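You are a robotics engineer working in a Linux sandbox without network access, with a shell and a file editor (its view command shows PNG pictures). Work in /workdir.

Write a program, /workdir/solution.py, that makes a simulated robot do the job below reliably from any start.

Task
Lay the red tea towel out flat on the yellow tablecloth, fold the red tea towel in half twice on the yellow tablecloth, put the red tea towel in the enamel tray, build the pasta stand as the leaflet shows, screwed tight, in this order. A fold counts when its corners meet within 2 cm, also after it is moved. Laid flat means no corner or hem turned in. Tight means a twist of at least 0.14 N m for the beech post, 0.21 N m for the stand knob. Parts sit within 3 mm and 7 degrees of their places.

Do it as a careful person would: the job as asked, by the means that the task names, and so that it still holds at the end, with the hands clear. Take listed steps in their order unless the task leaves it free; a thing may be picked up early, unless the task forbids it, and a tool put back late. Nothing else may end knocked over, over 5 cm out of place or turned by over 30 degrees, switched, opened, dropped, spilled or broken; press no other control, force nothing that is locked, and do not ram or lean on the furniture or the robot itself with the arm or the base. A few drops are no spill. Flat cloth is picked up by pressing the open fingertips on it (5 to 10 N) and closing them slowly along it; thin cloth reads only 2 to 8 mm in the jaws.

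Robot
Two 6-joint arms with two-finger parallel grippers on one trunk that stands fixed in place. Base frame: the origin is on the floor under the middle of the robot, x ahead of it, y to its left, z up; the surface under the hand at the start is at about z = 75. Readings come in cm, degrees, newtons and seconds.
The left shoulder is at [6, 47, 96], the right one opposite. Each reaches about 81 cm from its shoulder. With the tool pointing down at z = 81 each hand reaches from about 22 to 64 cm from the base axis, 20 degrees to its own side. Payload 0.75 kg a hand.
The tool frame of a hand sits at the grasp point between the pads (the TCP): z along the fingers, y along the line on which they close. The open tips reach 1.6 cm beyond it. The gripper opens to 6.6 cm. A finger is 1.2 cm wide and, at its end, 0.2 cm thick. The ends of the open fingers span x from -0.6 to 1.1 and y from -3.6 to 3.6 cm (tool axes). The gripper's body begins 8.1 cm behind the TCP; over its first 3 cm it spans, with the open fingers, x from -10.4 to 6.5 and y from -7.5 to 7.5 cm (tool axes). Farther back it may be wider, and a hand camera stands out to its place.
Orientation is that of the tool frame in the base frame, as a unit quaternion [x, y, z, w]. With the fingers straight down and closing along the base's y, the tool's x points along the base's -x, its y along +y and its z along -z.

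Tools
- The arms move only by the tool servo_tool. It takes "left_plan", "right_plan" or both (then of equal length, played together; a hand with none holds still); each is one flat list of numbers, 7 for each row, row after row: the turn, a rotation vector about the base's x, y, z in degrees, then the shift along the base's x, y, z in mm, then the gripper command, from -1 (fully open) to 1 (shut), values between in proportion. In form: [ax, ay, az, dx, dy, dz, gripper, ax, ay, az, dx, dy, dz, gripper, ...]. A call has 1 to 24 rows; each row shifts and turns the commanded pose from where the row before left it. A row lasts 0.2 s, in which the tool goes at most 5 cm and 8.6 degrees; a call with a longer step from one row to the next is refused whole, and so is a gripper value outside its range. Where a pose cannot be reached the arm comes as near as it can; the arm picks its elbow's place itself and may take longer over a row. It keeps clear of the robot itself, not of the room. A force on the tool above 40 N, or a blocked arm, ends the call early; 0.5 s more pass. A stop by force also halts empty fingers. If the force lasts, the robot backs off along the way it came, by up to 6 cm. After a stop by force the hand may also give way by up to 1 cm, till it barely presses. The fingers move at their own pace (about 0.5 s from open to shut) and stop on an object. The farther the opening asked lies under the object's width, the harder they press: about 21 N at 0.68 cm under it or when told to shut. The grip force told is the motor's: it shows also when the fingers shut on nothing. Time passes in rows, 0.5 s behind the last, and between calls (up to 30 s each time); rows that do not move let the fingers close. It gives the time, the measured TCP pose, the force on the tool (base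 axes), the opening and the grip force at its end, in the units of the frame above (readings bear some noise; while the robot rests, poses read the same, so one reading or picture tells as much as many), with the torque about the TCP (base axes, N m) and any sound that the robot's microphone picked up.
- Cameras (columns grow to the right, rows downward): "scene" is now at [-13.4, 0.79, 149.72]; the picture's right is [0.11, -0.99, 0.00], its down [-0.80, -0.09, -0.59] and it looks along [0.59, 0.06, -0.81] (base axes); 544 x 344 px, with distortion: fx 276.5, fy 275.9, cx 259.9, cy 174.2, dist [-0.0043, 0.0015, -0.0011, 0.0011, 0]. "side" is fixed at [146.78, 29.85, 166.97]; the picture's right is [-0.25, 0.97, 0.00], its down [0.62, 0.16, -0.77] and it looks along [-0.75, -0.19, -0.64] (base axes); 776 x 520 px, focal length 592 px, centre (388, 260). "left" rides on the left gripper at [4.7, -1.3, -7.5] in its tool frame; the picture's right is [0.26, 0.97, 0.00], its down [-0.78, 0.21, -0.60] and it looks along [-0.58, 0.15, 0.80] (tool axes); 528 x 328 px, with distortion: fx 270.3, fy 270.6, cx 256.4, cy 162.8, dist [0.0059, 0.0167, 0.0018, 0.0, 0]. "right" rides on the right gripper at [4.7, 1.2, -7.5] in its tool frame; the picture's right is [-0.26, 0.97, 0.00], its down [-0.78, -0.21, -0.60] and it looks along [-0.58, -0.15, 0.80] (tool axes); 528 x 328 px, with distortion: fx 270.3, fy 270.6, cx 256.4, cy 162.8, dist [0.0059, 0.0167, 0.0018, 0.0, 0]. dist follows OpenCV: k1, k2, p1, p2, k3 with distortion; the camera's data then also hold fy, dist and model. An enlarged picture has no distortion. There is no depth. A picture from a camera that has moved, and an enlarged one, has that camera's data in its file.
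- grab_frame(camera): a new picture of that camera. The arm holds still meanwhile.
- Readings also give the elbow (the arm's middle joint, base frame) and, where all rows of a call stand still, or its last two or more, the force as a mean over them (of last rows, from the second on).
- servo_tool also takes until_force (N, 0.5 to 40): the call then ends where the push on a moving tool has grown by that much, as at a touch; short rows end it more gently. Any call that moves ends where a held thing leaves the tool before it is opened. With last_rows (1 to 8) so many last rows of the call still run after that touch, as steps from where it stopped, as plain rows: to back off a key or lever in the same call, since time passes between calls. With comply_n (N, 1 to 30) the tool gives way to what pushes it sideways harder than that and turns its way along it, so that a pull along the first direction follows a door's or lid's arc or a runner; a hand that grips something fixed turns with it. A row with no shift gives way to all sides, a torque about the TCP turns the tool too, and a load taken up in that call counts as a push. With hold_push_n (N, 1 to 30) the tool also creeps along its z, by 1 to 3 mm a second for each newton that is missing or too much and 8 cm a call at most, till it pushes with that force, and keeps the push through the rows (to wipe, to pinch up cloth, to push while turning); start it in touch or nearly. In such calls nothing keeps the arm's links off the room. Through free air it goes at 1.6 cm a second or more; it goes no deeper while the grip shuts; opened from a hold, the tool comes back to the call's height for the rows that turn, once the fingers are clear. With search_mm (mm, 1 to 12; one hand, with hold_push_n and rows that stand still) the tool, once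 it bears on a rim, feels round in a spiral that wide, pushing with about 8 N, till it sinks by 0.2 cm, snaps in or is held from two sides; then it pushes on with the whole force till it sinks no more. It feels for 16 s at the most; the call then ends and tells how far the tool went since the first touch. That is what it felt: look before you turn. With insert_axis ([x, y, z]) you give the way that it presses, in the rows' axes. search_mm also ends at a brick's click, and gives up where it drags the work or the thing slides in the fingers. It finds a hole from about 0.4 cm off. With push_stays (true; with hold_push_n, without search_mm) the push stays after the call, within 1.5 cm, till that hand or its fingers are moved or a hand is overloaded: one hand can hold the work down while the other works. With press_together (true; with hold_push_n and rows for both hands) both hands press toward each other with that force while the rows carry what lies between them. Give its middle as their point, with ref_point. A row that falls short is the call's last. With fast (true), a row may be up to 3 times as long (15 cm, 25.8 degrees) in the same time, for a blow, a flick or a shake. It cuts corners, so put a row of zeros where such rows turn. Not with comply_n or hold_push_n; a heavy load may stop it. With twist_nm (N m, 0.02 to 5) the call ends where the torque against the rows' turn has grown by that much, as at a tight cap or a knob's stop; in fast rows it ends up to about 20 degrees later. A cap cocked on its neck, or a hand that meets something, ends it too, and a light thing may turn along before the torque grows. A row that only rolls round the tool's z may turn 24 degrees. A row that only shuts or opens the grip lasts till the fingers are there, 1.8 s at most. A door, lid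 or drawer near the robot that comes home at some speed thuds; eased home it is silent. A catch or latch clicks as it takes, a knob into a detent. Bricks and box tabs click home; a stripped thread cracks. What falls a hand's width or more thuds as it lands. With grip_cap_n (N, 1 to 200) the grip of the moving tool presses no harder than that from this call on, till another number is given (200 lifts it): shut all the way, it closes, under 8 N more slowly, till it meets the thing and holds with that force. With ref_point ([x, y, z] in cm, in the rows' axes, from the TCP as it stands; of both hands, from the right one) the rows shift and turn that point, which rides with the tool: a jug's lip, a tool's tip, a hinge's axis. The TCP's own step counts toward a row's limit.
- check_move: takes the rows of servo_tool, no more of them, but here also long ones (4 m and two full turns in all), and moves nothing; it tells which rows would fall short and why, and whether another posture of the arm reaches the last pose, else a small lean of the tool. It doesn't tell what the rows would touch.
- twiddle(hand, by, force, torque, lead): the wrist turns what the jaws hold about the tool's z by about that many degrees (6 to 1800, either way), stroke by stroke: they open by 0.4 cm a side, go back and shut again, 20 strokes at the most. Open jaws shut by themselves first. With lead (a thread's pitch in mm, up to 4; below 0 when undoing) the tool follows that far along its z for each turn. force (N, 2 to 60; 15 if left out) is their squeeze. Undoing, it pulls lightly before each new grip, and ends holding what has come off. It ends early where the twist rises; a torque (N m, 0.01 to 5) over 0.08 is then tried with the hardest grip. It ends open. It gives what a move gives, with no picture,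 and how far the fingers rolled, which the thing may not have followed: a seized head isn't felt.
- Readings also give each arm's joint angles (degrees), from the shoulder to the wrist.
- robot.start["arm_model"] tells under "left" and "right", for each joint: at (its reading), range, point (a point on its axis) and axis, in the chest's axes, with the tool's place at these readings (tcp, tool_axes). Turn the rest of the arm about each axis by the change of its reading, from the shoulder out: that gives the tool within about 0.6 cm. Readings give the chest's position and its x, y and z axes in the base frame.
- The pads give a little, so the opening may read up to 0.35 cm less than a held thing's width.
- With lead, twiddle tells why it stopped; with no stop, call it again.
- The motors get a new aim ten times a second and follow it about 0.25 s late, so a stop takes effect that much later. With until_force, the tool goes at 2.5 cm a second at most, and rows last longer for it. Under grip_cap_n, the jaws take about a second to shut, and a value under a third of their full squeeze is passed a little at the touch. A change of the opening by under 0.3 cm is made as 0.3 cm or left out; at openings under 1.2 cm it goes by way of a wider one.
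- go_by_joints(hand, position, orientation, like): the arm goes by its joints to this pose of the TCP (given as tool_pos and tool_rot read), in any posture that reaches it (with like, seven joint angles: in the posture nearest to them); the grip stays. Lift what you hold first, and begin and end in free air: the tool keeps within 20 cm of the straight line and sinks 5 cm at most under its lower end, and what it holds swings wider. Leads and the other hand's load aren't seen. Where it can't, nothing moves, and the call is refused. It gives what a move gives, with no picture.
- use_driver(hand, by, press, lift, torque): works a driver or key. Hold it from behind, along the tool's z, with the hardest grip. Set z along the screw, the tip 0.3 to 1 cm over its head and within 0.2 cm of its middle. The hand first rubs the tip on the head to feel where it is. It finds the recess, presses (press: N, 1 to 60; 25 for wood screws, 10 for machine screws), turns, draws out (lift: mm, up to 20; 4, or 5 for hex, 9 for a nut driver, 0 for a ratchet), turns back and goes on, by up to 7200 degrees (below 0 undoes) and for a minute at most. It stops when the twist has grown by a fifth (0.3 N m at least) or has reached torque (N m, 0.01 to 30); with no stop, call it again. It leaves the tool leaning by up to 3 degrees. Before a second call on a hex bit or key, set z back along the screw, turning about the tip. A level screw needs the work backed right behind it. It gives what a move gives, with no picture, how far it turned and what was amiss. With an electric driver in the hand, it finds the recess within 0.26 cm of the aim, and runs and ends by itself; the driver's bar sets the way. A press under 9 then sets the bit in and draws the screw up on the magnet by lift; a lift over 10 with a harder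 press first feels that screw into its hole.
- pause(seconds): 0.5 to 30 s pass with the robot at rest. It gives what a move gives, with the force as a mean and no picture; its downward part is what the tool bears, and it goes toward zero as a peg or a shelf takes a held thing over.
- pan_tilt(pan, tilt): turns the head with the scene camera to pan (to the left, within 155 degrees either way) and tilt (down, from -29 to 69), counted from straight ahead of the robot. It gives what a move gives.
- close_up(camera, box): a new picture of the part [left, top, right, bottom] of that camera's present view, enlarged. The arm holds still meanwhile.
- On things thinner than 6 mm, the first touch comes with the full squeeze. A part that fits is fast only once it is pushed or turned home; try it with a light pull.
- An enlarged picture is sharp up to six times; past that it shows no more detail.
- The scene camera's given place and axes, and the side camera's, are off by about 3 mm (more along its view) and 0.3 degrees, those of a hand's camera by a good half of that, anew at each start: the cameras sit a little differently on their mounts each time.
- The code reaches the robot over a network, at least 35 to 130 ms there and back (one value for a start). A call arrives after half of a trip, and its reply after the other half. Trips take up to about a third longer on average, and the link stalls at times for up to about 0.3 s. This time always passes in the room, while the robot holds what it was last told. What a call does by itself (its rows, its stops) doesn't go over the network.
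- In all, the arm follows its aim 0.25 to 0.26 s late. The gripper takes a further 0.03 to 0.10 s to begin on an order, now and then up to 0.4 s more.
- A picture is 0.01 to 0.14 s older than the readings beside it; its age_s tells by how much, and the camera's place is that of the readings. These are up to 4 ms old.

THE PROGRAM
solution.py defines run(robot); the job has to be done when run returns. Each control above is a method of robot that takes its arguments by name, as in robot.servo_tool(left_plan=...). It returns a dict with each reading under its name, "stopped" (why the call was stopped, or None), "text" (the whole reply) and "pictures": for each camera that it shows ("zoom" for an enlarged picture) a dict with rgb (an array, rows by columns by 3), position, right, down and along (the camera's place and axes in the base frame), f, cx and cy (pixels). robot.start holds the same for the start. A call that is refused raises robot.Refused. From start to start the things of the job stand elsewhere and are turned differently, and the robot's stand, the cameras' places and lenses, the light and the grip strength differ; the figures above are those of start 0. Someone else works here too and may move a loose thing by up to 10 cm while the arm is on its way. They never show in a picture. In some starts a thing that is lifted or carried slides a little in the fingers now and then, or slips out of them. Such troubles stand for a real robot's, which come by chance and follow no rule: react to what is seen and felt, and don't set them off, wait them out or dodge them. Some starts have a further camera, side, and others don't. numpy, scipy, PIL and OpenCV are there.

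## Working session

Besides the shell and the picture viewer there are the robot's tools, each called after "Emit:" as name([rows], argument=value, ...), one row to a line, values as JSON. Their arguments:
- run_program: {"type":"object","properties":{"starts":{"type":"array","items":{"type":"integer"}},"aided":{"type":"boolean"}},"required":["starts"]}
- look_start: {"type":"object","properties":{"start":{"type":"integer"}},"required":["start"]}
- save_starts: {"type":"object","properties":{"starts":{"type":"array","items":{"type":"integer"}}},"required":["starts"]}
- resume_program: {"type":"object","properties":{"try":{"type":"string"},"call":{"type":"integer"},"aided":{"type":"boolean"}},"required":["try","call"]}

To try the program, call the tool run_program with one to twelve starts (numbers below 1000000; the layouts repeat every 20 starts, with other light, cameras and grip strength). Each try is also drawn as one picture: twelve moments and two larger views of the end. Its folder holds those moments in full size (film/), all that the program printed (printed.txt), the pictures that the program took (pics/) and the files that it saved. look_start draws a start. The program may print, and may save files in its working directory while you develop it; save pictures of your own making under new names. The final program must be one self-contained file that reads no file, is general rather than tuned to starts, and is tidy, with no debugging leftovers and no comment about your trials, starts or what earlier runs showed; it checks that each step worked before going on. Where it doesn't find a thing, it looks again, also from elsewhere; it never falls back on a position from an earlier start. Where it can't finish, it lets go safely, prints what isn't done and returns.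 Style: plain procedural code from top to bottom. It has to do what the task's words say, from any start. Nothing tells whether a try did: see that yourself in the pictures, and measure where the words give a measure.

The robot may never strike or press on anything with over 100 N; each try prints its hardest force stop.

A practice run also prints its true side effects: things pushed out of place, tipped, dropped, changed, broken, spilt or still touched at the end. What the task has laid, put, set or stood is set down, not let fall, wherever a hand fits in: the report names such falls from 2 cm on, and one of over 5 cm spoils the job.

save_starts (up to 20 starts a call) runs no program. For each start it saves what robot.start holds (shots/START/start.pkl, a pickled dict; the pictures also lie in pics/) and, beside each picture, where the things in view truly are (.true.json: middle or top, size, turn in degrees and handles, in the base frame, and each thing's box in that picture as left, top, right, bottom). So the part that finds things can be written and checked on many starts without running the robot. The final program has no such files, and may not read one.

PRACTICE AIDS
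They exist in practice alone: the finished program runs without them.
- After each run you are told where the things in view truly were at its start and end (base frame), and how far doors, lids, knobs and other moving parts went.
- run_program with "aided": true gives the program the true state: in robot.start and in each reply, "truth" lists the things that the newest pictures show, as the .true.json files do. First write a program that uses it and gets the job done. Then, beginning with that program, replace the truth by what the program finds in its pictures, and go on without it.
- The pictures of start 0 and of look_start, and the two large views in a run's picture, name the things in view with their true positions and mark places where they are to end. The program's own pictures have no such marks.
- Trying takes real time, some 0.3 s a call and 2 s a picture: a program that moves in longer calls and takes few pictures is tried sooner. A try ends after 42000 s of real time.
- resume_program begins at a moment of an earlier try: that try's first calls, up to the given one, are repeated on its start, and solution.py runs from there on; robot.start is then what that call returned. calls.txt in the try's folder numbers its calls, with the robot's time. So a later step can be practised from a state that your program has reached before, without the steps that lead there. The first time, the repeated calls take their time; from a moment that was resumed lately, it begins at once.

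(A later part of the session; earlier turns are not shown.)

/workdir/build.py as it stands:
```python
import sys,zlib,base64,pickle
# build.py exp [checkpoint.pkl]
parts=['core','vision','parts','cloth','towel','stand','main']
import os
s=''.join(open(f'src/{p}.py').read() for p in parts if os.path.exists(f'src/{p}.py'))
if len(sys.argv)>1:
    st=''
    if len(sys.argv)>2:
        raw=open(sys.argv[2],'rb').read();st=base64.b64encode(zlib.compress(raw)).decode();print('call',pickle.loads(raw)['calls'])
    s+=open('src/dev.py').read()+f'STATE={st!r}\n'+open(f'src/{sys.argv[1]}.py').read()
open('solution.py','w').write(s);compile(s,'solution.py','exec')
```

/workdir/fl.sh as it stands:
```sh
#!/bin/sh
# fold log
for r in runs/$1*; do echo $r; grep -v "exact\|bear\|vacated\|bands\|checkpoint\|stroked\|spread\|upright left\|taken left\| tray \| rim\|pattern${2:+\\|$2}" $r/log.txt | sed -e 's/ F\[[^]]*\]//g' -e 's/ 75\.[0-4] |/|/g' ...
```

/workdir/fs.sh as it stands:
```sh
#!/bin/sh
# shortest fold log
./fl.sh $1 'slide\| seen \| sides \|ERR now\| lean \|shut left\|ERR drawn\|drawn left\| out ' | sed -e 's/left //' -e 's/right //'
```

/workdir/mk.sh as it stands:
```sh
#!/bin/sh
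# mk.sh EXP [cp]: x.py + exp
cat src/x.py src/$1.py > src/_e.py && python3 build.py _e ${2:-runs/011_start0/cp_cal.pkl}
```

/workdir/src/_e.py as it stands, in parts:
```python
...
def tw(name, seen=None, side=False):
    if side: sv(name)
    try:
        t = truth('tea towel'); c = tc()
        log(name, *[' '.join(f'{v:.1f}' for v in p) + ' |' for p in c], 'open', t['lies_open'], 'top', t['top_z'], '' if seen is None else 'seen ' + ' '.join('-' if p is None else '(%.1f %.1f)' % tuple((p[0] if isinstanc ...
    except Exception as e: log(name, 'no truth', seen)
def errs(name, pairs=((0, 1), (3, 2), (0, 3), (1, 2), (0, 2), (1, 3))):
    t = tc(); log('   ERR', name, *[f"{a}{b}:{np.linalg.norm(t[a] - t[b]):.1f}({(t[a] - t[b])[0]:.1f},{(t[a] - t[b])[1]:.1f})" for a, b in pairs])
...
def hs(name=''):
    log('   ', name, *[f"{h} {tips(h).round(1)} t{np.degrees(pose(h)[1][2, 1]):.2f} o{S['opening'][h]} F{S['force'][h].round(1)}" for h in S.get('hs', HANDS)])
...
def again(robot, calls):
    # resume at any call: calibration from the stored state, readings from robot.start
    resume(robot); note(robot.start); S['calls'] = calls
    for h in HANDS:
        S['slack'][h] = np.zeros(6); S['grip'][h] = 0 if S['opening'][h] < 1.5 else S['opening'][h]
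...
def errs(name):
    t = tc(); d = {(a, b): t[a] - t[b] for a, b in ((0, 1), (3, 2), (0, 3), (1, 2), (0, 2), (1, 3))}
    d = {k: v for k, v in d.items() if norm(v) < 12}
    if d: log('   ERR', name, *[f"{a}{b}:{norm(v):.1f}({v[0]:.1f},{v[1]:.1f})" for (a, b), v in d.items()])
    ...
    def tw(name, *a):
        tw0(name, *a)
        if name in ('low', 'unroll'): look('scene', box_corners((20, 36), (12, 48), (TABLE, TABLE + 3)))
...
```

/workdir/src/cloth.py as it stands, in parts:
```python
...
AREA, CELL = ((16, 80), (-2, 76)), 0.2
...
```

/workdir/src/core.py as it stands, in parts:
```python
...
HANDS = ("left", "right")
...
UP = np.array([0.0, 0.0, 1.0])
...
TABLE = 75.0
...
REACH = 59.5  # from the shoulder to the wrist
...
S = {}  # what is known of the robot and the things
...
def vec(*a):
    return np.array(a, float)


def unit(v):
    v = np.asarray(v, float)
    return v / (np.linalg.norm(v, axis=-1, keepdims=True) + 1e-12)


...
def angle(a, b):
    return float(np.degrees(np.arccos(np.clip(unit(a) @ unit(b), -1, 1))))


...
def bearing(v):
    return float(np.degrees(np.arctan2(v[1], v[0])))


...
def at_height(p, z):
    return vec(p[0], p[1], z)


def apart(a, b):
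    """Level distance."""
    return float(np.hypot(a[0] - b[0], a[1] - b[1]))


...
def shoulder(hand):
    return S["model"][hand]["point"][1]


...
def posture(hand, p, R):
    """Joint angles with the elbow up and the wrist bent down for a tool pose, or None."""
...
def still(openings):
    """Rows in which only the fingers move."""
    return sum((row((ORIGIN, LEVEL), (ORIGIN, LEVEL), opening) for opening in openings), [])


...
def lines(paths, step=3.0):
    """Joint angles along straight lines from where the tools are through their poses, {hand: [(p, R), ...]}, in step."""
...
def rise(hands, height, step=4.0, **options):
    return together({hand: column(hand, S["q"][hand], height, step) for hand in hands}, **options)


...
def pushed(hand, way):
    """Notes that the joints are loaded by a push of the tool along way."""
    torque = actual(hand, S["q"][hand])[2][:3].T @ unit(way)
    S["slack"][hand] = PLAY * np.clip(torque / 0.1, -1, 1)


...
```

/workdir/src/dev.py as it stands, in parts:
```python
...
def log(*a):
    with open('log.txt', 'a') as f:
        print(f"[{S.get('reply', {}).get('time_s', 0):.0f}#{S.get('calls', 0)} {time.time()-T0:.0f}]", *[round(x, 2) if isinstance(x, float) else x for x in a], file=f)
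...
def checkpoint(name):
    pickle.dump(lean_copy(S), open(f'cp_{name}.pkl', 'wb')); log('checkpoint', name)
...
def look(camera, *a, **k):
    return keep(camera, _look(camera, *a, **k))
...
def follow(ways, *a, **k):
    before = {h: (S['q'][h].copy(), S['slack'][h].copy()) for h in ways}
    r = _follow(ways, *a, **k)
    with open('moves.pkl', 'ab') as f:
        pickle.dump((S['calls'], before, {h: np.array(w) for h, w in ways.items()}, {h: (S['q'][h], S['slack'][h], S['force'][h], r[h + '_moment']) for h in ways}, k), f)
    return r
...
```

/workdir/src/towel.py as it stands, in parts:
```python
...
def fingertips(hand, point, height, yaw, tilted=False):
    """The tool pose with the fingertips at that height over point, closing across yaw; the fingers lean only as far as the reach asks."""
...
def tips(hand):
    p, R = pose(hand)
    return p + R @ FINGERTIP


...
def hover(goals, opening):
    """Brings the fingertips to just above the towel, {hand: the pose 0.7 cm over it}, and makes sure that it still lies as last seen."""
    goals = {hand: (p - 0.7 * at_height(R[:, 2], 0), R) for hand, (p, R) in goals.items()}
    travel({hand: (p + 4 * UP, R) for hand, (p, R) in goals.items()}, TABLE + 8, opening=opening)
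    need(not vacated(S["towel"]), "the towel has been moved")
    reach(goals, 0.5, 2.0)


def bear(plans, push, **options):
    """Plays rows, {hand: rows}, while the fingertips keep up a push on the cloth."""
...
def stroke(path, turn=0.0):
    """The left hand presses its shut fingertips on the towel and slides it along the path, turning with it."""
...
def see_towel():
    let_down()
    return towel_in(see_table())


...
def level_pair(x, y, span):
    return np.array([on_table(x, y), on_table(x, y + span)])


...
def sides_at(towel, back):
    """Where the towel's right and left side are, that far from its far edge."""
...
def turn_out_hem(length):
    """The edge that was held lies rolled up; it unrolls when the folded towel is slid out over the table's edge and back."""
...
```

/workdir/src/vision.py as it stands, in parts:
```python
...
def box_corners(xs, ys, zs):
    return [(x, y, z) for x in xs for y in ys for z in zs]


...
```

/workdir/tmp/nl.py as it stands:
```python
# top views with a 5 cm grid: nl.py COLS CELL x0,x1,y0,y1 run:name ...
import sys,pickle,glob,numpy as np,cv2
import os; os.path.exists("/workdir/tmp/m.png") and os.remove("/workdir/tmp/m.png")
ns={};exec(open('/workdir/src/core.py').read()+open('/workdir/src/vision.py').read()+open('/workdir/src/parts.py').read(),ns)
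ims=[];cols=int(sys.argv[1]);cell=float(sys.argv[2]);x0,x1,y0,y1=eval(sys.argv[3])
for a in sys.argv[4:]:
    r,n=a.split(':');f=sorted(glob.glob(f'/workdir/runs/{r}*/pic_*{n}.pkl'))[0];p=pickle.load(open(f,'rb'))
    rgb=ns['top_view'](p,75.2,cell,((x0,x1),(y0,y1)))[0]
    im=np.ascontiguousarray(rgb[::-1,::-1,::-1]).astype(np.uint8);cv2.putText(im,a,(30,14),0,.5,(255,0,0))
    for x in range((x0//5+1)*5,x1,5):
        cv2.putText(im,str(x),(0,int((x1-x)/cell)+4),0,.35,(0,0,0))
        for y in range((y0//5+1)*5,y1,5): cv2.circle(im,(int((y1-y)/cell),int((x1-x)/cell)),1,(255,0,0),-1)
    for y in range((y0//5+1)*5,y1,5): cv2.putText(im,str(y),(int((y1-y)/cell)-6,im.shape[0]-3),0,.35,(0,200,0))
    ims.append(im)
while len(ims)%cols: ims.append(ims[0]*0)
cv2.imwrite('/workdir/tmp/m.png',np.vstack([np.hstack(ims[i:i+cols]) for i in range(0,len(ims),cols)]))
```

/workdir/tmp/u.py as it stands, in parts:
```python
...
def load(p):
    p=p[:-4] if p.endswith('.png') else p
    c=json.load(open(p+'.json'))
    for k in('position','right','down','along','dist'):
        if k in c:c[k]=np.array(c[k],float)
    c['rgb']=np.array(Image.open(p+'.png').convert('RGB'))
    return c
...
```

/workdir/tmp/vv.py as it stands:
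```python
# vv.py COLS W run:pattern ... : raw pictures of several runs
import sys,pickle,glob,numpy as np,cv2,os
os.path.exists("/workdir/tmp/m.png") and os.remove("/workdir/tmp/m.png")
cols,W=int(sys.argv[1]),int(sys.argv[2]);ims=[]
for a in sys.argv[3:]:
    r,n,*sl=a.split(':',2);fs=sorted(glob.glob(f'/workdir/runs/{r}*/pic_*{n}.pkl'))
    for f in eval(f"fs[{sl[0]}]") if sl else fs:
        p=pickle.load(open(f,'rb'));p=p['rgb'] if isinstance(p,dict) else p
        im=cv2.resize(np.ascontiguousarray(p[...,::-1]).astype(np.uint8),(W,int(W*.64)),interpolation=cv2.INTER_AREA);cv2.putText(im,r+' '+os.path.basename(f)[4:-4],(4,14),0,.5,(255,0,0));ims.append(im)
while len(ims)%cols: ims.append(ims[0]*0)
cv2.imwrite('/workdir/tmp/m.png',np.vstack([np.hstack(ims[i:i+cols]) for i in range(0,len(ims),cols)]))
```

Emit:
resume_program(try="107_start3", call=157, aided=true)

```text
start 3: the program ran to its end; ended at 291 s after 12 calls; force stops 0; side effects: towel tray was pushed out of place; picture: runs/111_start3/film.png
truly, at the start (base frame, cm): red tea towel middle [46.3, 26.5, 75.9], its own corners [[29.9, 33.9, 75.1], [28.1, 20.8, 75.1], [63.4, 20.1, 75.1], [61.7, 34.9, 75.1]], 51% lying open; yellow tablecloth top [58.6, 16.1, 75.0], turned -90.0 degrees; towel tray top [41.3, 52.3, 75.4], turned -93.0 degrees; marble foot middle [50.1, 3.1, 77.6], turned -90.0 degrees; walnut hub middle [34.6, 5.1, 77.0], turned -90.0 degrees; brass washer middle [49.1, -12.9, 76.9], turned -90.0 degrees; drying rod middle [36.1, -2.4, 77.1], turned -90.0 degrees; drying rod middle [36.1, -6.2, 77.1], turned -90.0 degrees; drying rod middle [36.1, -10.0, 77.1], turned -90.0 degrees; drying rod middle [36.1, -13.8, 77.1], turned -90.0 degrees; drying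 rod middle [36.1, -17.6, 77.1], turned -90.0 degrees; drying rod middle [36.1, -21.4, 77.1], turned -90.0 degrees; drying rod middle [36.1, -25.2, 77.1], turned -90.0 degrees; drying rod middle [36.1, -29.0, 77.1], turned -90.0 degrees; beech post middle [55.6, -17.8, 77.7], turned 0.0 degrees; stand knob middle [49.1, -20.9, 77.4], turned -90.0 degrees
truly, at the end (base frame, cm): red tea towel middle [31.9, 30.5, 75.3], its own corners [[25.0, 45.2, 75.1], [22.8, 17.1, 75.1], [24.0, 18.4, 76.9], [30.5, 44.2, 75.4]], 47% lying open; yellow tablecloth top [58.6, 16.1, 75.0], turned -90.0 degrees; towel tray top [46.1, 59.1, 75.4], turned -91.0 degrees; marble foot middle [50.1, 3.1, 77.6], turned -90.0 degrees; walnut hub middle [34.6, 5.1, 77.0], turned -90.0 degrees; brass washer middle [49.1, -12.9, 76.9], turned -90.0 degrees; drying rod middle [36.1, -2.4, 77.1], turned -90.0 degrees; drying rod middle [36.1, -6.2, 77.1], turned -90.0 degrees; drying rod middle [36.1, -10.0, 77.1], turned -90.0 degrees; drying rod middle [36.1, -13.8, 77.1], turned -90.0 degrees; drying rod middle [36.1, -17.6, 77.1], turned -90.0 degrees; drying rod middle [36.1, -21.4, 77.1], turned -90.0 degrees; drying rod middle [36.1, -25.2, 77.1], turned -90.0 degrees; drying rod middle [36.1, -29.0, 77.1], turned -90.0 degrees; beech post middle [55.6, -17.8, 77.7], turned 0.0 degrees; stand knob middle [49.1, -20.9, 77.4], turned -90.0 degrees
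```

```bash
cd /workdir && ./fs.sh 111; python3 tmp/vv.py 3 520 111:scene:1:
```

```text
runs/111_start3
#158 drawn 22.6 17.2| 52.7 13.7 85.2|53.8 39.9 87.1|26.0 45.1| 
#158 near [21.91 17.07 25.3 44.46] span 22.33
#160 low [29.5 40.8 77. ] o0.3 [27.1 18.2 77.6] o0.27
#160 low 23.1 17.2| 28.1 17.2 77.6|31.8 41.2 79.6|25.7 45.2| 
#162 low [28.8 40.6 76.1] o0.3 [26.9 18.4 76.7] o0.27
#162 low 23.2 17.4| 27.9 17.4 76.7|31.1 40.8 78.6|25.5 45.4| 
#164 unroll [28.3 40.8 76.5] o1.5 [26.7 18.2 76.4] o1.47
#164 unroll 23.2 17.4| 27.9 19.1 76.7|30.4 40.9 79.0|25.4 45.5| 
#166 unroll [27.3 40.8 82.1] o4.2 [25.4 18.8 82.3] o4.17
#166 unroll 23.2 17.4| 24.4 18.6 76.9|30.9 44.5 75.5|25.4 45.5| 
#169 ERR F1 01:2.5(-1.2,-1.3,-1.8) 32:5.6(-5.5,1.0,-0.3)
```

View /workdir/tmp/m.png

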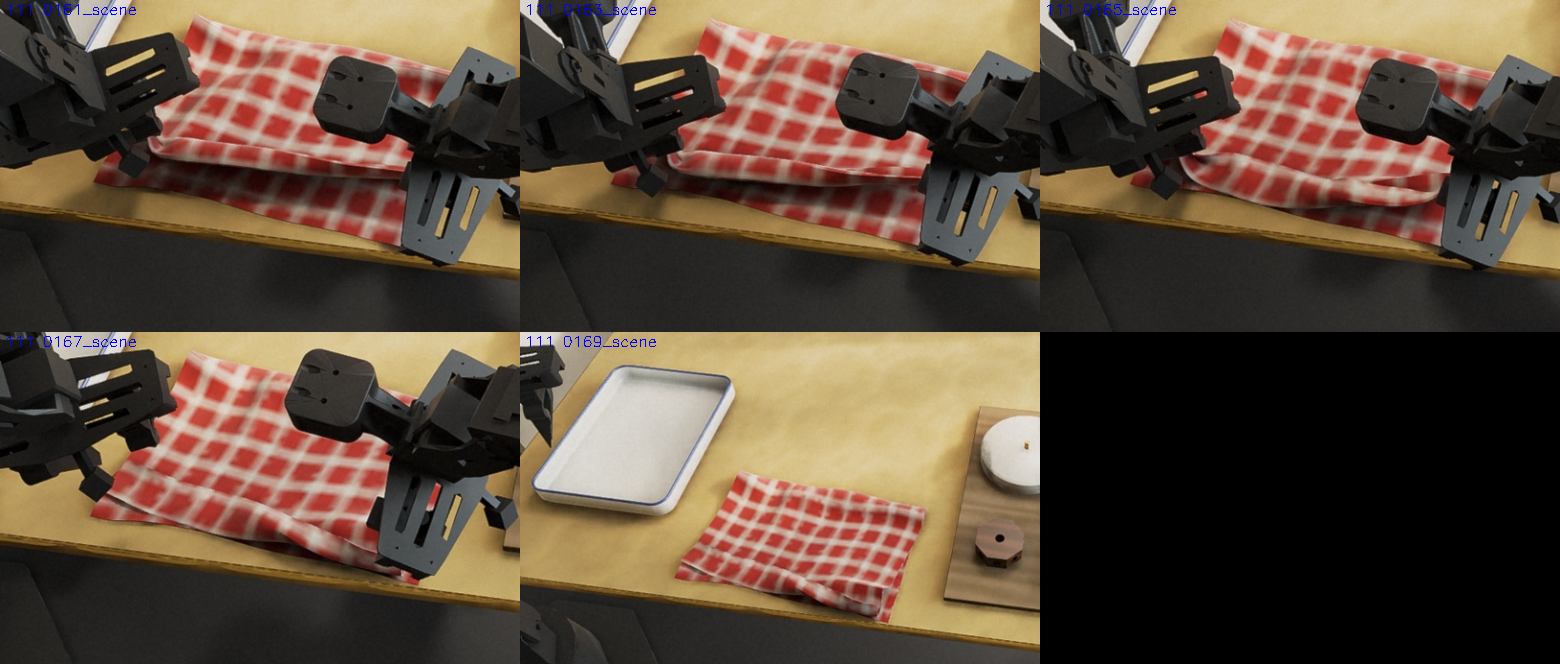

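```bash
cd /workdir
cat > src/e44.py <<'E'
def slide2(paths):
    yaw = dict(right=88, left=90)
    hover({h: fingertips(h, p[0], 0.7, yaw[h]) for h, p in paths.items()}, 0)
    bear({h: still([0] * 5) for h in paths}, 4, push_stays=True); errs('pressed')
    for k in range(1, len(paths['left'])):
        goals = {h: fingertips(h, p[k], 0.7, yaw[h]) for h, p in paths.items()}
        follow(lines({h: [(p + (tips(h)[2] - TABLE - 0.7) * UP, R)] for h, (p, R) in goals.items()}, 0.9), rest=0, hold_push_n=4, insert_axis=[0, 0, -1], push_stays=True)
        for h in paths: pushed(h, -UP)
        hs('slid'); tw('slid'); look('scene', box_corners((18, 45), (10, 48), (TABLE,)))
    rise(paths, TABLE + 5, rest=0)
def run(robot):
    again(robot, 169)
    c = see_towel()['corners']; v = unit(c[3] - c[0]); u = np.cross(v, UP)
    starts = dict(right=c[0] + 12 * u + 4.5 * v, left=c[3] + 12 * u - 5.5 * v)
    slide2({h: [p, at_height(vec(25, p[1]), TABLE), at_height(vec(35.5, p[1] - 1), TABLE)] for h, p in starts.items()})
    see_towel(); errs('F1'); tw('end')
E
cat > src/e45.py <<'E'
def run(robot):
    again(robot, 174)
    for k in (1, 2):
        c = see_towel()['corners']; v = unit(c[2] - c[1]); u = np.cross(v, UP)
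        p = c[k] - 1.3 * u + (2.5 if k == 1 else -2.5) * v
        stroke([p, p + 4 * u]); errs('iron'); tw('iron')
    see_towel()
E
./mk.sh e44 runs/107_start3/cp_drawn1.pkl
```

```text
call 157
```

Emit:
resume_program(try="111_start3", call=169, aided=true)

```text
start 3: the program crashed; ended at 295 s after 3 calls; force stops 0; side effects: towel tray was pushed out of place; picture: runs/112_start3/film.png
truly, at the start (base frame, cm): red tea towel middle [46.3, 26.5, 75.9], its own corners [[29.9, 33.9, 75.1], [28.1, 20.8, 75.1], [63.4, 20.1, 75.1], [61.7, 34.9, 75.1]], 51% lying open; yellow tablecloth top [58.6, 16.1, 75.0], turned -90.0 degrees; towel tray top [41.3, 52.3, 75.4], turned -93.0 degrees; marble foot middle [50.1, 3.1, 77.6], turned -90.0 degrees; walnut hub middle [34.6, 5.1, 77.0], turned -90.0 degrees; brass washer middle [49.1, -12.9, 76.9], turned -90.0 degrees; drying rod middle [36.1, -2.4, 77.1], turned -90.0 degrees; drying rod middle [36.1, -6.2, 77.1], turned -90.0 degrees; drying rod middle [36.1, -10.0, 77.1], turned -90.0 degrees; drying rod middle [36.1, -13.8, 77.1], turned -90.0 degrees; drying rod middle [36.1, -17.6, 77.1], turned -90.0 degrees; drying rod middle [36.1, -21.4, 77.1], turned -90.0 degrees; drying rod middle [36.1, -25.2, 77.1], turned -90.0 degrees; drying rod middle [36.1, -29.0, 77.1], turned -90.0 degrees; beech post middle [55.6, -17.8, 77.7], turned 0.0 degrees; stand knob middle [49.1, -20.9, 77.4], turned -90.0 degrees
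truly, at the end (base frame, cm): red tea towel middle [31.9, 30.5, 75.3], its own corners [[25.0, 45.2, 75.1], [22.8, 17.1, 75.1], [24.0, 18.4, 76.9], [30.5, 44.2, 75.4]], 47% lying open; yellow tablecloth top [58.6, 16.1, 75.0], turned -90.0 degrees; towel tray top [46.1, 59.1, 75.4], turned -91.0 degrees; marble foot middle [50.1, 3.1, 77.6], turned -90.0 degrees; walnut hub middle [34.6, 5.1, 77.0], turned -90.0 degrees; brass washer middle [49.1, -12.9, 76.9], turned -90.0 degrees; drying rod middle [36.1, -2.4, 77.1], turned -90.0 degrees; drying rod middle [36.1, -6.2, 77.1], turned -90.0 degrees; drying rod middle [36.1, -10.0, 77.1], turned -90.0 degrees; drying rod middle [36.1, -13.8, 77.1], turned -90.0 degrees; drying rod middle [36.1, -17.6, 77.1], turned -90.0 degrees; drying rod middle [36.1, -21.4, 77.1], turned -90.0 degrees; drying rod middle [36.1, -25.2, 77.1], turned -90.0 degrees; drying rod middle [36.1, -29.0, 77.1], turned -90.0 degrees; beech post middle [55.6, -17.8, 77.7], turned 0.0 degrees; stand knob middle [49.1, -20.9, 77.4], turned -90.0 degrees
Traceback (most recent call last):
  File "solution.py", line 2491, in run
    slide2({h: [p, at_height(vec(25, p[1]), TABLE), at_height(vec(35.5, p[1] - 1), TABLE)] for h, p in starts.items()})
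    ~~~~~~^^^^^^^^^^^^^^^^^^^^^^^^^^^^^^^^^^^^^^^^^^^^^^^^^^^^^^^^^^^^^^^^^^^^^^^^^^^^^^^^^^^^^^^^^^^^^^^^^^^^^^^^^^^^^
  File "solution.py", line 2479, in slide2
    hover({h: fingertips(h, p[0], 0.7, yaw[h]) for h, p in paths.items()}, 0)
    ~~~~~^^^^^^^^^^^^^^^^^^^^^^^^^^^^^^^^^^^^^^^^^^^^^^^^^^^^^^^^^^^^^^^^^^^^
  File "solution.py", line 1210, in hover
    reach(goals, 0.5, 2.0)
    ~~~~~^^^^^^^^^^^^^^^^^
  File "solution.py", line 388, in reach
    reply = follow(lines({hand: [goal] for hand, goal in goals.items()}, step), **options)
                   ~~~~~^^^^^^^^^^^^^^^^^^^^^^^^^^^^^^^^^^^^^^^^^^^^^^^^^^^^^^
  File "solution.py", line 282, in lines
    raise Failed(f"the {hand} arm does not reach {np.round(p + by).tolist()}")
<run_path>.Failed: the right arm does not reach [35.0, 19.0, 77.0]
```

```bash
cd /workdir && grep -v "bear\|vacat\|seen" runs/112*/log.txt | cut -c1-150; ./mk.sh e45 runs/107_start3/cp_drawn1.pkl
```

```text
call 157
```

Emit:
resume_program(try="108_start3", call=174, aided=true)

```text
start 3: the program ran to its end; ended at 316 s after 17 calls; force stops 0; side effects: towel tray was pushed out of place; picture: runs/113_start3/film.png
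truly, at the start (base frame, cm): red tea towel middle [46.3, 26.5, 75.9], its own corners [[29.9, 33.9, 75.1], [28.1, 20.8, 75.1], [63.4, 20.1, 75.1], [61.7, 34.9, 75.1]], 51% lying open; yellow tablecloth top [58.6, 16.1, 75.0], turned -90.0 degrees; towel tray top [41.3, 52.3, 75.4], turned -93.0 degrees; marble foot middle [50.1, 3.1, 77.6], turned -90.0 degrees; walnut hub middle [34.6, 5.1, 77.0], turned -90.0 degrees; brass washer middle [49.1, -12.9, 76.9], turned -90.0 degrees; drying rod middle [36.1, -2.4, 77.1], turned -90.0 degrees; drying rod middle [36.1, -6.2, 77.1], turned -90.0 degrees; drying rod middle [36.1, -10.0, 77.1], turned -90.0 degrees; drying rod middle [36.1, -13.8, 77.1], turned -90.0 degrees; drying rod middle [36.1, -17.6, 77.1], turned -90.0 degrees; drying rod middle [36.1, -21.4, 77.1], turned -90.0 degrees; drying rod middle [36.1, -25.2, 77.1], turned -90.0 degrees; drying rod middle [36.1, -29.0, 77.1], turned -90.0 degrees; beech post middle [55.6, -17.8, 77.7], turned 0.0 degrees; stand knob middle [49.1, -20.9, 77.4], turned -90.0 degrees
truly, at the end (base frame, cm): red tea towel middle [36.0, 28.8, 75.2], its own corners [[30.9, 44.3, 75.1], [26.1, 16.5, 75.1], [23.5, 17.8, 75.1], [29.4, 44.1, 75.4]], 55% lying open; yellow tablecloth top [58.6, 16.1, 75.0], turned -90.0 degrees; towel tray top [46.1, 59.1, 75.4], turned -91.0 degrees; marble foot middle [50.1, 3.1, 77.6], turned -90.0 degrees; walnut hub middle [34.6, 5.1, 77.0], turned -90.0 degrees; brass washer middle [49.1, -12.9, 76.9], turned -90.0 degrees; drying rod middle [36.1, -2.4, 77.1], turned -90.0 degrees; drying rod middle [36.1, -6.2, 77.1], turned -90.0 degrees; drying rod middle [36.1, -10.0, 77.1], turned -90.0 degrees; drying rod middle [36.1,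 -13.8, 77.1], turned -90.0 degrees; drying rod middle [36.1, -17.6, 77.1], turned -90.0 degrees; drying rod middle [36.1, -21.4, 77.1], turned -90.0 degrees; drying rod middle [36.1, -25.2, 77.1], turned -90.0 degrees; drying rod middle [36.1, -29.0, 77.1], turned -90.0 degrees; beech post middle [55.6, -17.8, 77.7], turned 0.0 degrees; stand knob middle [49.1, -20.9, 77.4], turned -90.0 degrees
```

```bash
cd /workdir && grep -v "bear\|vacat\|seen\|stroked" runs/113*/log.txt | cut -c1-150; python3 tmp/vv.py 3 520 112:scene:2: 113:scene:::2
```

```text
[301#181 55]    ERR iron 01:2.9(2.8,-0.9,0.0) 32:1.7(1.4,0.5,-0.8)
[301#181 55] iron 26.0 14.7 75.1 | 23.2 15.6 75.1 | 25.3 42.4 75.9 | 26.7 42.9 75.1 | open 0.55 top 76.8 
[313#189 73]    ERR iron 01:2.9(2.6,-1.3,0.0) 32:1.5(1.5,0.2,-0.3)
[313#189 73] iron 26.5 16.8 75.1 | 23.9 18.1 75.1 | 29.8 44.4 75.4 | 31.3 44.5 75.1 | open 0.55 top 76.7 
```

View /workdir/tmp/m.png

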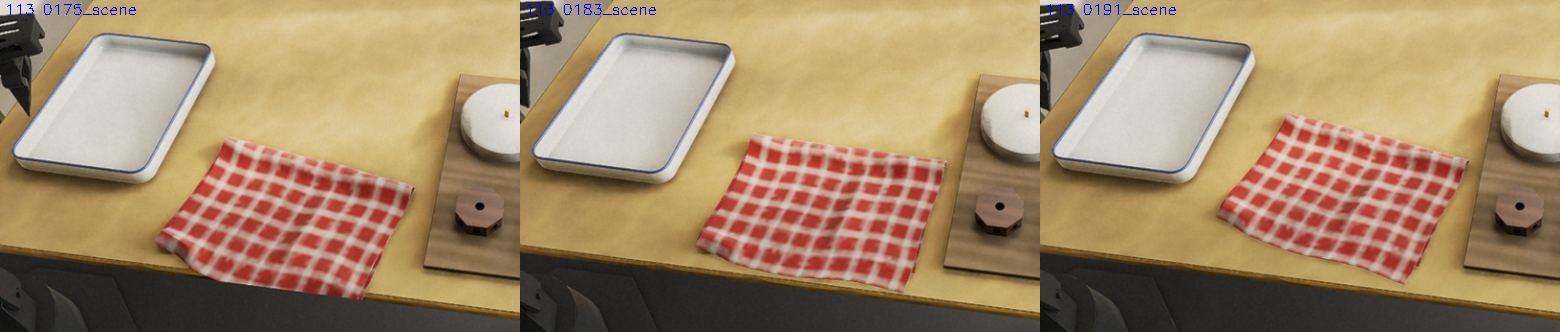

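```bash
cd /workdir
cat > tmp/r1.py <<'E'
import pickle,numpy as np
ns={'log':lambda*a:0};exec(''.join(open(f'/workdir/src/{p}.py').read() for p in('core','vision','parts','cloth','towel')),ns);globals().update(ns)
for cp in ('107_start3/cp_drawn1','076_start2/cp_flat','055_start0/cp_flat'):
    S.update(pickle.load(open(f'/workdir/runs/{cp}.pkl','rb')))
    print(cp,S['model']['right']['range'][1],S['errors']['right'][:3])
    for x in (26,30,35,38):
        out=[]
        for y in np.arange(14,24,1.):
            p,R=fingertips('right',vec(x,y,75),0.3,90);q=posture('right',p,R)
            out.append('%d:%s'%(y,'-' if q is None else '%.0f/%.0f'%(angle(R[:,2],-UP),q[1])))
        print(x,*out)
E
python3 tmp/r1.py
```

```text
107_start3/cp_drawn1 [-104.   70.] [-0.48164117  0.03239217 -0.07190043]
26 14:32/54 15:32/55 16:32/57 17:32/60 18:32/62 19:34/64 20:38/64 21:42/65 22:46/66 23:-
30 14:32/57 15:32/59 16:32/61 17:34/63 18:36/64 19:40/65 20:44/66 21:48/67 22:- 23:-
35 14:32/63 15:36/63 16:38/65 17:42/65 18:46/66 19:- 20:- 21:- 22:- 23:-
38 14:38/64 15:42/65 16:46/66 17:- 18:- 19:- 20:- 21:- 22:- 23:-
076_start2/cp_flat [-104.   70.] [ 0.91508109  0.03578873 -0.03390765]
26 14:32/52 15:32/54 16:32/56 17:32/58 18:32/60 19:34/61 20:38/62 21:42/62 22:46/63 23:50/65
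30 14:32/55 15:32/57 16:32/59 17:34/61 18:36/62 19:40/63 20:44/63 21:48/65 22:52/66 23:-
35 14:32/61 15:36/61 16:38/63 17:42/64 18:46/65 19:50/66 20:- 21:- 22:- 23:-
38 14:38/63 15:42/63 16:46/65 17:50/66 18:- 19:- 20:- 21:- 22:- 23:-
055_start0/cp_flat [-104.   70.] [ 0.43147683 -0.45599041  0.0201037 ]
26 14:32/54 15:32/56 16:32/58 17:32/60 18:32/62 19:34/64 20:38/64 21:42/65 22:46/66 23:-
30 14:32/57 15:32/59 16:32/62 17:34/63 18:36/64 19:40/65 20:44/66 21:48/67 22:- 23:-
35 14:32/63 15:36/63 16:38/65 17:42/65 18:46/67 19:- 20:- 21:- 22:- 23:-
38 14:38/64 15:42/65 16:46/66 17:- 18:- 19:- 20:- 21:- 22:- 23:-
```

```bash
cd /workdir && python3 - <<'E'
import sys; sys.path.append('tmp'); from ed import F
with F('towel') as f:
    f.rep('''tilted * np.clip(6.5 * (25.3 - point[0]), -28, 32)''','''tilted * np.clip(6 * (26.3 - point[0]), 0, 32)''')
    f.rep('''32 if hand == "right" and height < 1 and not tilted else int(least)''','''32 if hand == "right" and height < 1 else int(least)''')
    f.fn('turn_out_hem','''def turn_out_hem(length):
    """The edge that was held lies rolled up; it unrolls when both hands slide the folded towel out over the table's edge and back."""
    towel = see_towel()
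    errs('released'); checkpoint('released')
    for back in np.arange(3, length - 5, 0.5):
        sides = sides_at(towel, back)
        pair = sides + np.outer((1.6, -0.13 * apart(*sides)), unit(sides[1] - sides[0]))
        if apart(pair[0], shoulder("right")) < REACH + 10.8:
            break
    log('back', back)
    hover({hand: fingertips(hand, point, 0.7, 90) for hand, point in zip(("right", "left"), pair)}, 0)
    bear({hand: still([0] * 5) for hand in HANDS}, 4, push_stays=True)
    errs('pressed')
    for x in (1.3, length - back + 2.5):
        rub(dict(zip(("right", "left"), level_pair(x, 3.2, apart(*pair)))), 90, True)
        hs('slid'); tw('slid')
    rise(HANDS, TABLE + 5, rest=0)
''')
    f.fn('stroke','''def rub(points, yaw, tilted=False):
    """Takes the pressed fingertips to their points, {hand: point}."""
    goals = {hand: fingertips(hand, point, 0.7, yaw, tilted) for hand, point in points.items()}
    follow(lines({hand: [(p + (tips(hand)[2] - TABLE - 0.7) * UP, R)] for hand, (p, R) in goals.items()}, 0.9),
           rest=0, hold_push_n=4, insert_axis=[0, 0, -1], push_stays=True)
    for hand in points:
        pushed(hand, -UP)


def stroke(path, turn=0.0):
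    """The left hand presses its shut fingertips on the towel and slides it along the path, turning with it."""
    yaws = bearing(path[0] - shoulder("left")) + turn * np.linspace(-0.5, 0.5, len(path))
    hover({"left": fingertips("left", path[0], 0.7, yaws[0])}, 0)
    bear({"left": still([0] * 5)}, 4, push_stays=True)
    for point, yaw in [*zip(path[1:], yaws[1:]), (path[-1], yaws[-1])]:
        if apart(point, tips("left")) > 0.7:
            rub({"left": point}, yaw)
            hs('stroked')
    rise(["left"], TABLE + 5, rest=0)
''')
E
cat >> src/x.py <<'E'
def film(*names):
    global tw
    tw0 = tw
    def tw(name, *a):
        tw0(name, *a)
        if name in names: look('scene', box_corners((18, 42), (11, 47), (TABLE - 3, TABLE + 3)))
E
cat > src/e44.py <<'E'
def run(robot):
    again(robot, 169); film('slid')
    turn_out_hem(19)
    see_towel(); errs('F1'); tw('end')
E
./mk.sh e44 runs/107_start3/cp_drawn1.pkl
```

```text
call 157
```

Emit:
resume_program(try="111_start3", call=169, aided=true)

```text
start 3: the program ran to its end; ended at 310 s after 12 calls; force stops 0; side effects: towel tray was pushed out of place; picture: runs/114_start3/film.png
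truly, at the start (base frame, cm): red tea towel middle [46.3, 26.5, 75.9], its own corners [[29.9, 33.9, 75.1], [28.1, 20.8, 75.1], [63.4, 20.1, 75.1], [61.7, 34.9, 75.1]], 51% lying open; yellow tablecloth top [58.6, 16.1, 75.0], turned -90.0 degrees; towel tray top [41.3, 52.3, 75.4], turned -93.0 degrees; marble foot middle [50.1, 3.1, 77.6], turned -90.0 degrees; walnut hub middle [34.6, 5.1, 77.0], turned -90.0 degrees; brass washer middle [49.1, -12.9, 76.9], turned -90.0 degrees; drying rod middle [36.1, -2.4, 77.1], turned -90.0 degrees; drying rod middle [36.1, -6.2, 77.1], turned -90.0 degrees; drying rod middle [36.1, -10.0, 77.1], turned -90.0 degrees; drying rod middle [36.1, -13.8, 77.1], turned -90.0 degrees; drying rod middle [36.1, -17.6, 77.1], turned -90.0 degrees; drying rod middle [36.1, -21.4, 77.1], turned -90.0 degrees; drying rod middle [36.1, -25.2, 77.1], turned -90.0 degrees; drying rod middle [36.1, -29.0, 77.1], turned -90.0 degrees; beech post middle [55.6, -17.8, 77.7], turned 0.0 degrees; stand knob middle [49.1, -20.9, 77.4], turned -90.0 degrees
truly, at the end (base frame, cm): red tea towel middle [33.2, 27.0, 75.2], its own corners [[26.0, 41.2, 75.1], [25.5, 13.1, 75.1], [22.6, 14.7, 75.5], [24.5, 41.9, 75.1]], 54% lying open; yellow tablecloth top [58.6, 16.1, 75.0], turned -90.0 degrees; towel tray top [46.1, 59.1, 75.4], turned -91.0 degrees; marble foot middle [50.1, 3.1, 77.6], turned -90.0 degrees; walnut hub middle [34.6, 5.1, 77.0], turned -90.0 degrees; brass washer middle [49.1, -12.9, 76.9], turned -90.0 degrees; drying rod middle [36.1, -2.4, 77.1], turned -90.0 degrees; drying rod middle [36.1, -6.2, 77.1], turned -90.0 degrees; drying rod middle [36.1, -10.0, 77.1], turned -90.0 degrees; drying rod middle [36.1,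 -13.8, 77.1], turned -90.0 degrees; drying rod middle [36.1, -17.6, 77.1], turned -90.0 degrees; drying rod middle [36.1, -21.4, 77.1], turned -90.0 degrees; drying rod middle [36.1, -25.2, 77.1], turned -90.0 degrees; drying rod middle [36.1, -29.0, 77.1], turned -90.0 degrees; beech post middle [55.6, -17.8, 77.7], turned 0.0 degrees; stand knob middle [49.1, -20.9, 77.4], turned -90.0 degrees
```

Emit:
resume_program(try="107_start3", call=166, aided=true)

```text
start 3: the program ran to its end; ended at 309 s after 12 calls; force stops 0; side effects: towel tray was pushed out of place; picture: runs/115_start3/film.png
truly, at the start (base frame, cm): red tea towel middle [46.3, 26.5, 75.9], its own corners [[29.9, 33.9, 75.1], [28.1, 20.8, 75.1], [63.4, 20.1, 75.1], [61.7, 34.9, 75.1]], 51% lying open; yellow tablecloth top [58.6, 16.1, 75.0], turned -90.0 degrees; towel tray top [41.3, 52.3, 75.4], turned -93.0 degrees; marble foot middle [50.1, 3.1, 77.6], turned -90.0 degrees; walnut hub middle [34.6, 5.1, 77.0], turned -90.0 degrees; brass washer middle [49.1, -12.9, 76.9], turned -90.0 degrees; drying rod middle [36.1, -2.4, 77.1], turned -90.0 degrees; drying rod middle [36.1, -6.2, 77.1], turned -90.0 degrees; drying rod middle [36.1, -10.0, 77.1], turned -90.0 degrees; drying rod middle [36.1, -13.8, 77.1], turned -90.0 degrees; drying rod middle [36.1, -17.6, 77.1], turned -90.0 degrees; drying rod middle [36.1, -21.4, 77.1], turned -90.0 degrees; drying rod middle [36.1, -25.2, 77.1], turned -90.0 degrees; drying rod middle [36.1, -29.0, 77.1], turned -90.0 degrees; beech post middle [55.6, -17.8, 77.7], turned 0.0 degrees; stand knob middle [49.1, -20.9, 77.4], turned -90.0 degrees
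truly, at the end (base frame, cm): red tea towel middle [33.2, 27.6, 75.2], its own corners [[26.2, 42.0, 75.1], [25.2, 13.8, 75.1], [22.1, 15.8, 75.2], [25.1, 43.0, 75.5]], 56% lying open; yellow tablecloth top [58.6, 16.1, 75.0], turned -90.0 degrees; towel tray top [46.1, 59.1, 75.4], turned -91.0 degrees; marble foot middle [50.1, 3.1, 77.6], turned -90.0 degrees; walnut hub middle [34.6, 5.1, 77.0], turned -90.0 degrees; brass washer middle [49.1, -12.9, 76.9], turned -90.0 degrees; drying rod middle [36.1, -2.4, 77.1], turned -90.0 degrees; drying rod middle [36.1, -6.2, 77.1], turned -90.0 degrees; drying rod middle [36.1, -10.0, 77.1], turned -90.0 degrees; drying rod middle [36.1, -13.8, 77.1], turned -90.0 degrees; drying rod middle [36.1, -17.6, 77.1], turned -90.0 degrees; drying rod middle [36.1, -21.4, 77.1], turned -90.0 degrees; drying rod middle [36.1, -25.2, 77.1], turned -90.0 degrees; drying rod middle [36.1, -29.0, 77.1], turned -90.0 degrees; beech post middle [55.6, -17.8, 77.7], turned 0.0 degrees; stand knob middle [49.1, -20.9, 77.4], turned -90.0 degrees
```

```bash
cd /workdir && ./fs.sh 114; ./fs.sh 115; python3 tmp/vv.py 4 420 114:scene:1: 115:scene:1:
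```

```text
runs/114_start3
#170 ERR released 01:2.5(-1.2,-1.3,-1.8) 32:5.6(-5.5,1.0,-0.3)
#170 back 7.5
#174 ERR pressed 01:2.5(-1.1,-1.3,-1.8) 32:5.6(-5.5,1.0,-0.3)
#175 slid [23.3 36.3 75. ] o0.0 [24.3 15.9 75.4] o0.0
#175 slid 20.9 13.4 70.1|19.2 14.8 67.4|20.0 41.8 66.7|22.2 40.9 68.3| 
#177 slid [35.3 36.2 75. ] o0.0 [34.3 15.1 75.4] o0.0
#177 slid 25.8 13.3| 22.9 14.9 75.5|24.8 42.1| 26.3 41.5| 
#181 ERR F1 01:3.3(2.9,-1.6,-0.4) 32:1.7(1.5,-0.7,0.0)
#181 end 25.9 13.3| 23.0 14.9 75.5|24.9 42.1| 26.4 41.5| 
runs/115_start3
#170 ERR released 01:5.1(-4.8,-1.8,0.0) 32:5.2(-4.7,1.0,-2.0)
#170 back 4.0
#174 ERR pressed 01:5.2(-4.8,-1.9,-0.1) 32:5.2(-4.7,1.0,-2.0)
#175 slid [24.1 36.5 75. ] o0.0 [24.4 15.8 75.4] o0.0
#175 slid 22.2 14.1 66.7|18.9 15.8 62.9|19.6 43.0 64.7|22.1 42.1 68.4| 
#177 slid [38.8 36.7 75. ] o0.0 [37.6 15.2 75.5] o0.0
#177 slid 25.4 14.2| 22.2 16.1| 25.4 43.2 75.5|26.5 42.2| 
#181 ERR F1 01:3.7(3.1,-2.0,-0.1) 32:1.5(1.1,-1.0,-0.4)
#181 end 25.6 14.1| 22.5 16.1| 25.5 43.2 75.5|26.6 42.2| 
```

View /workdir/tmp/m.png

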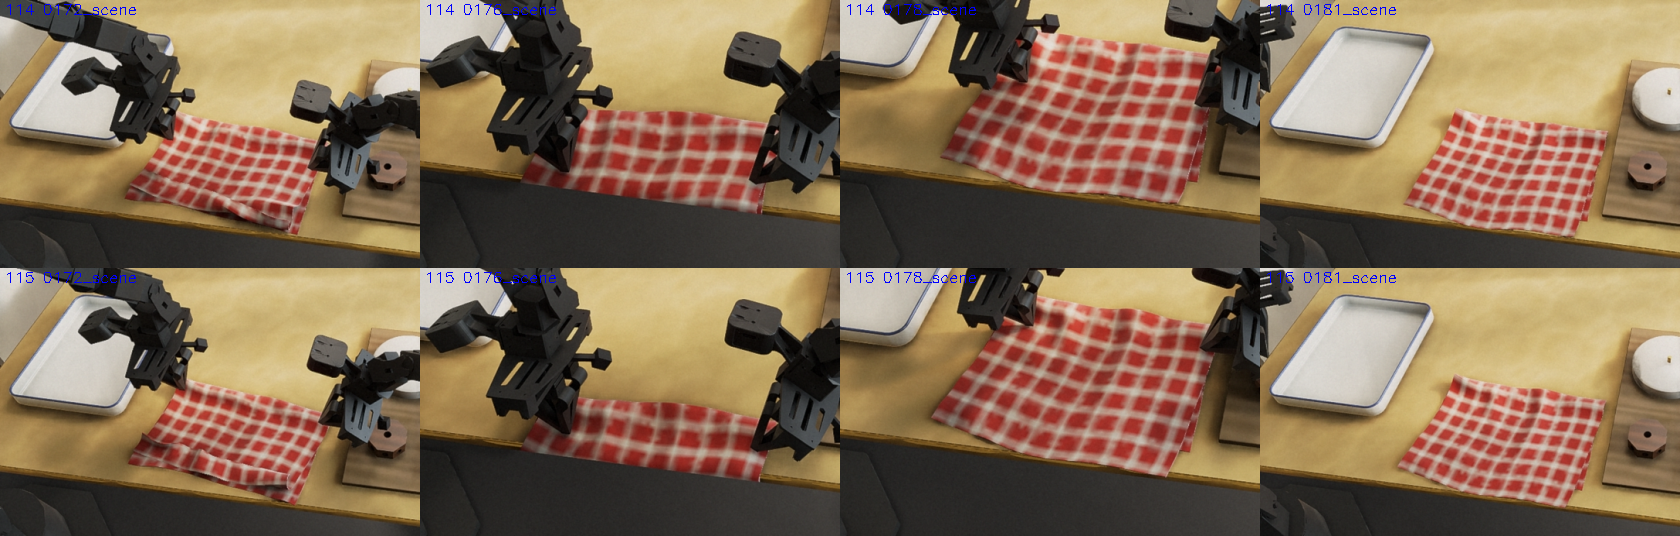

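```bash
cd /workdir
python3 tmp/nl.py 3 0.07 19,47,9,48 111:0161_scene 108:0162_scene 108:0168_scene 111:0169_scene 105:0172_scene 115:0181_scene
```

```text
(no output)
```

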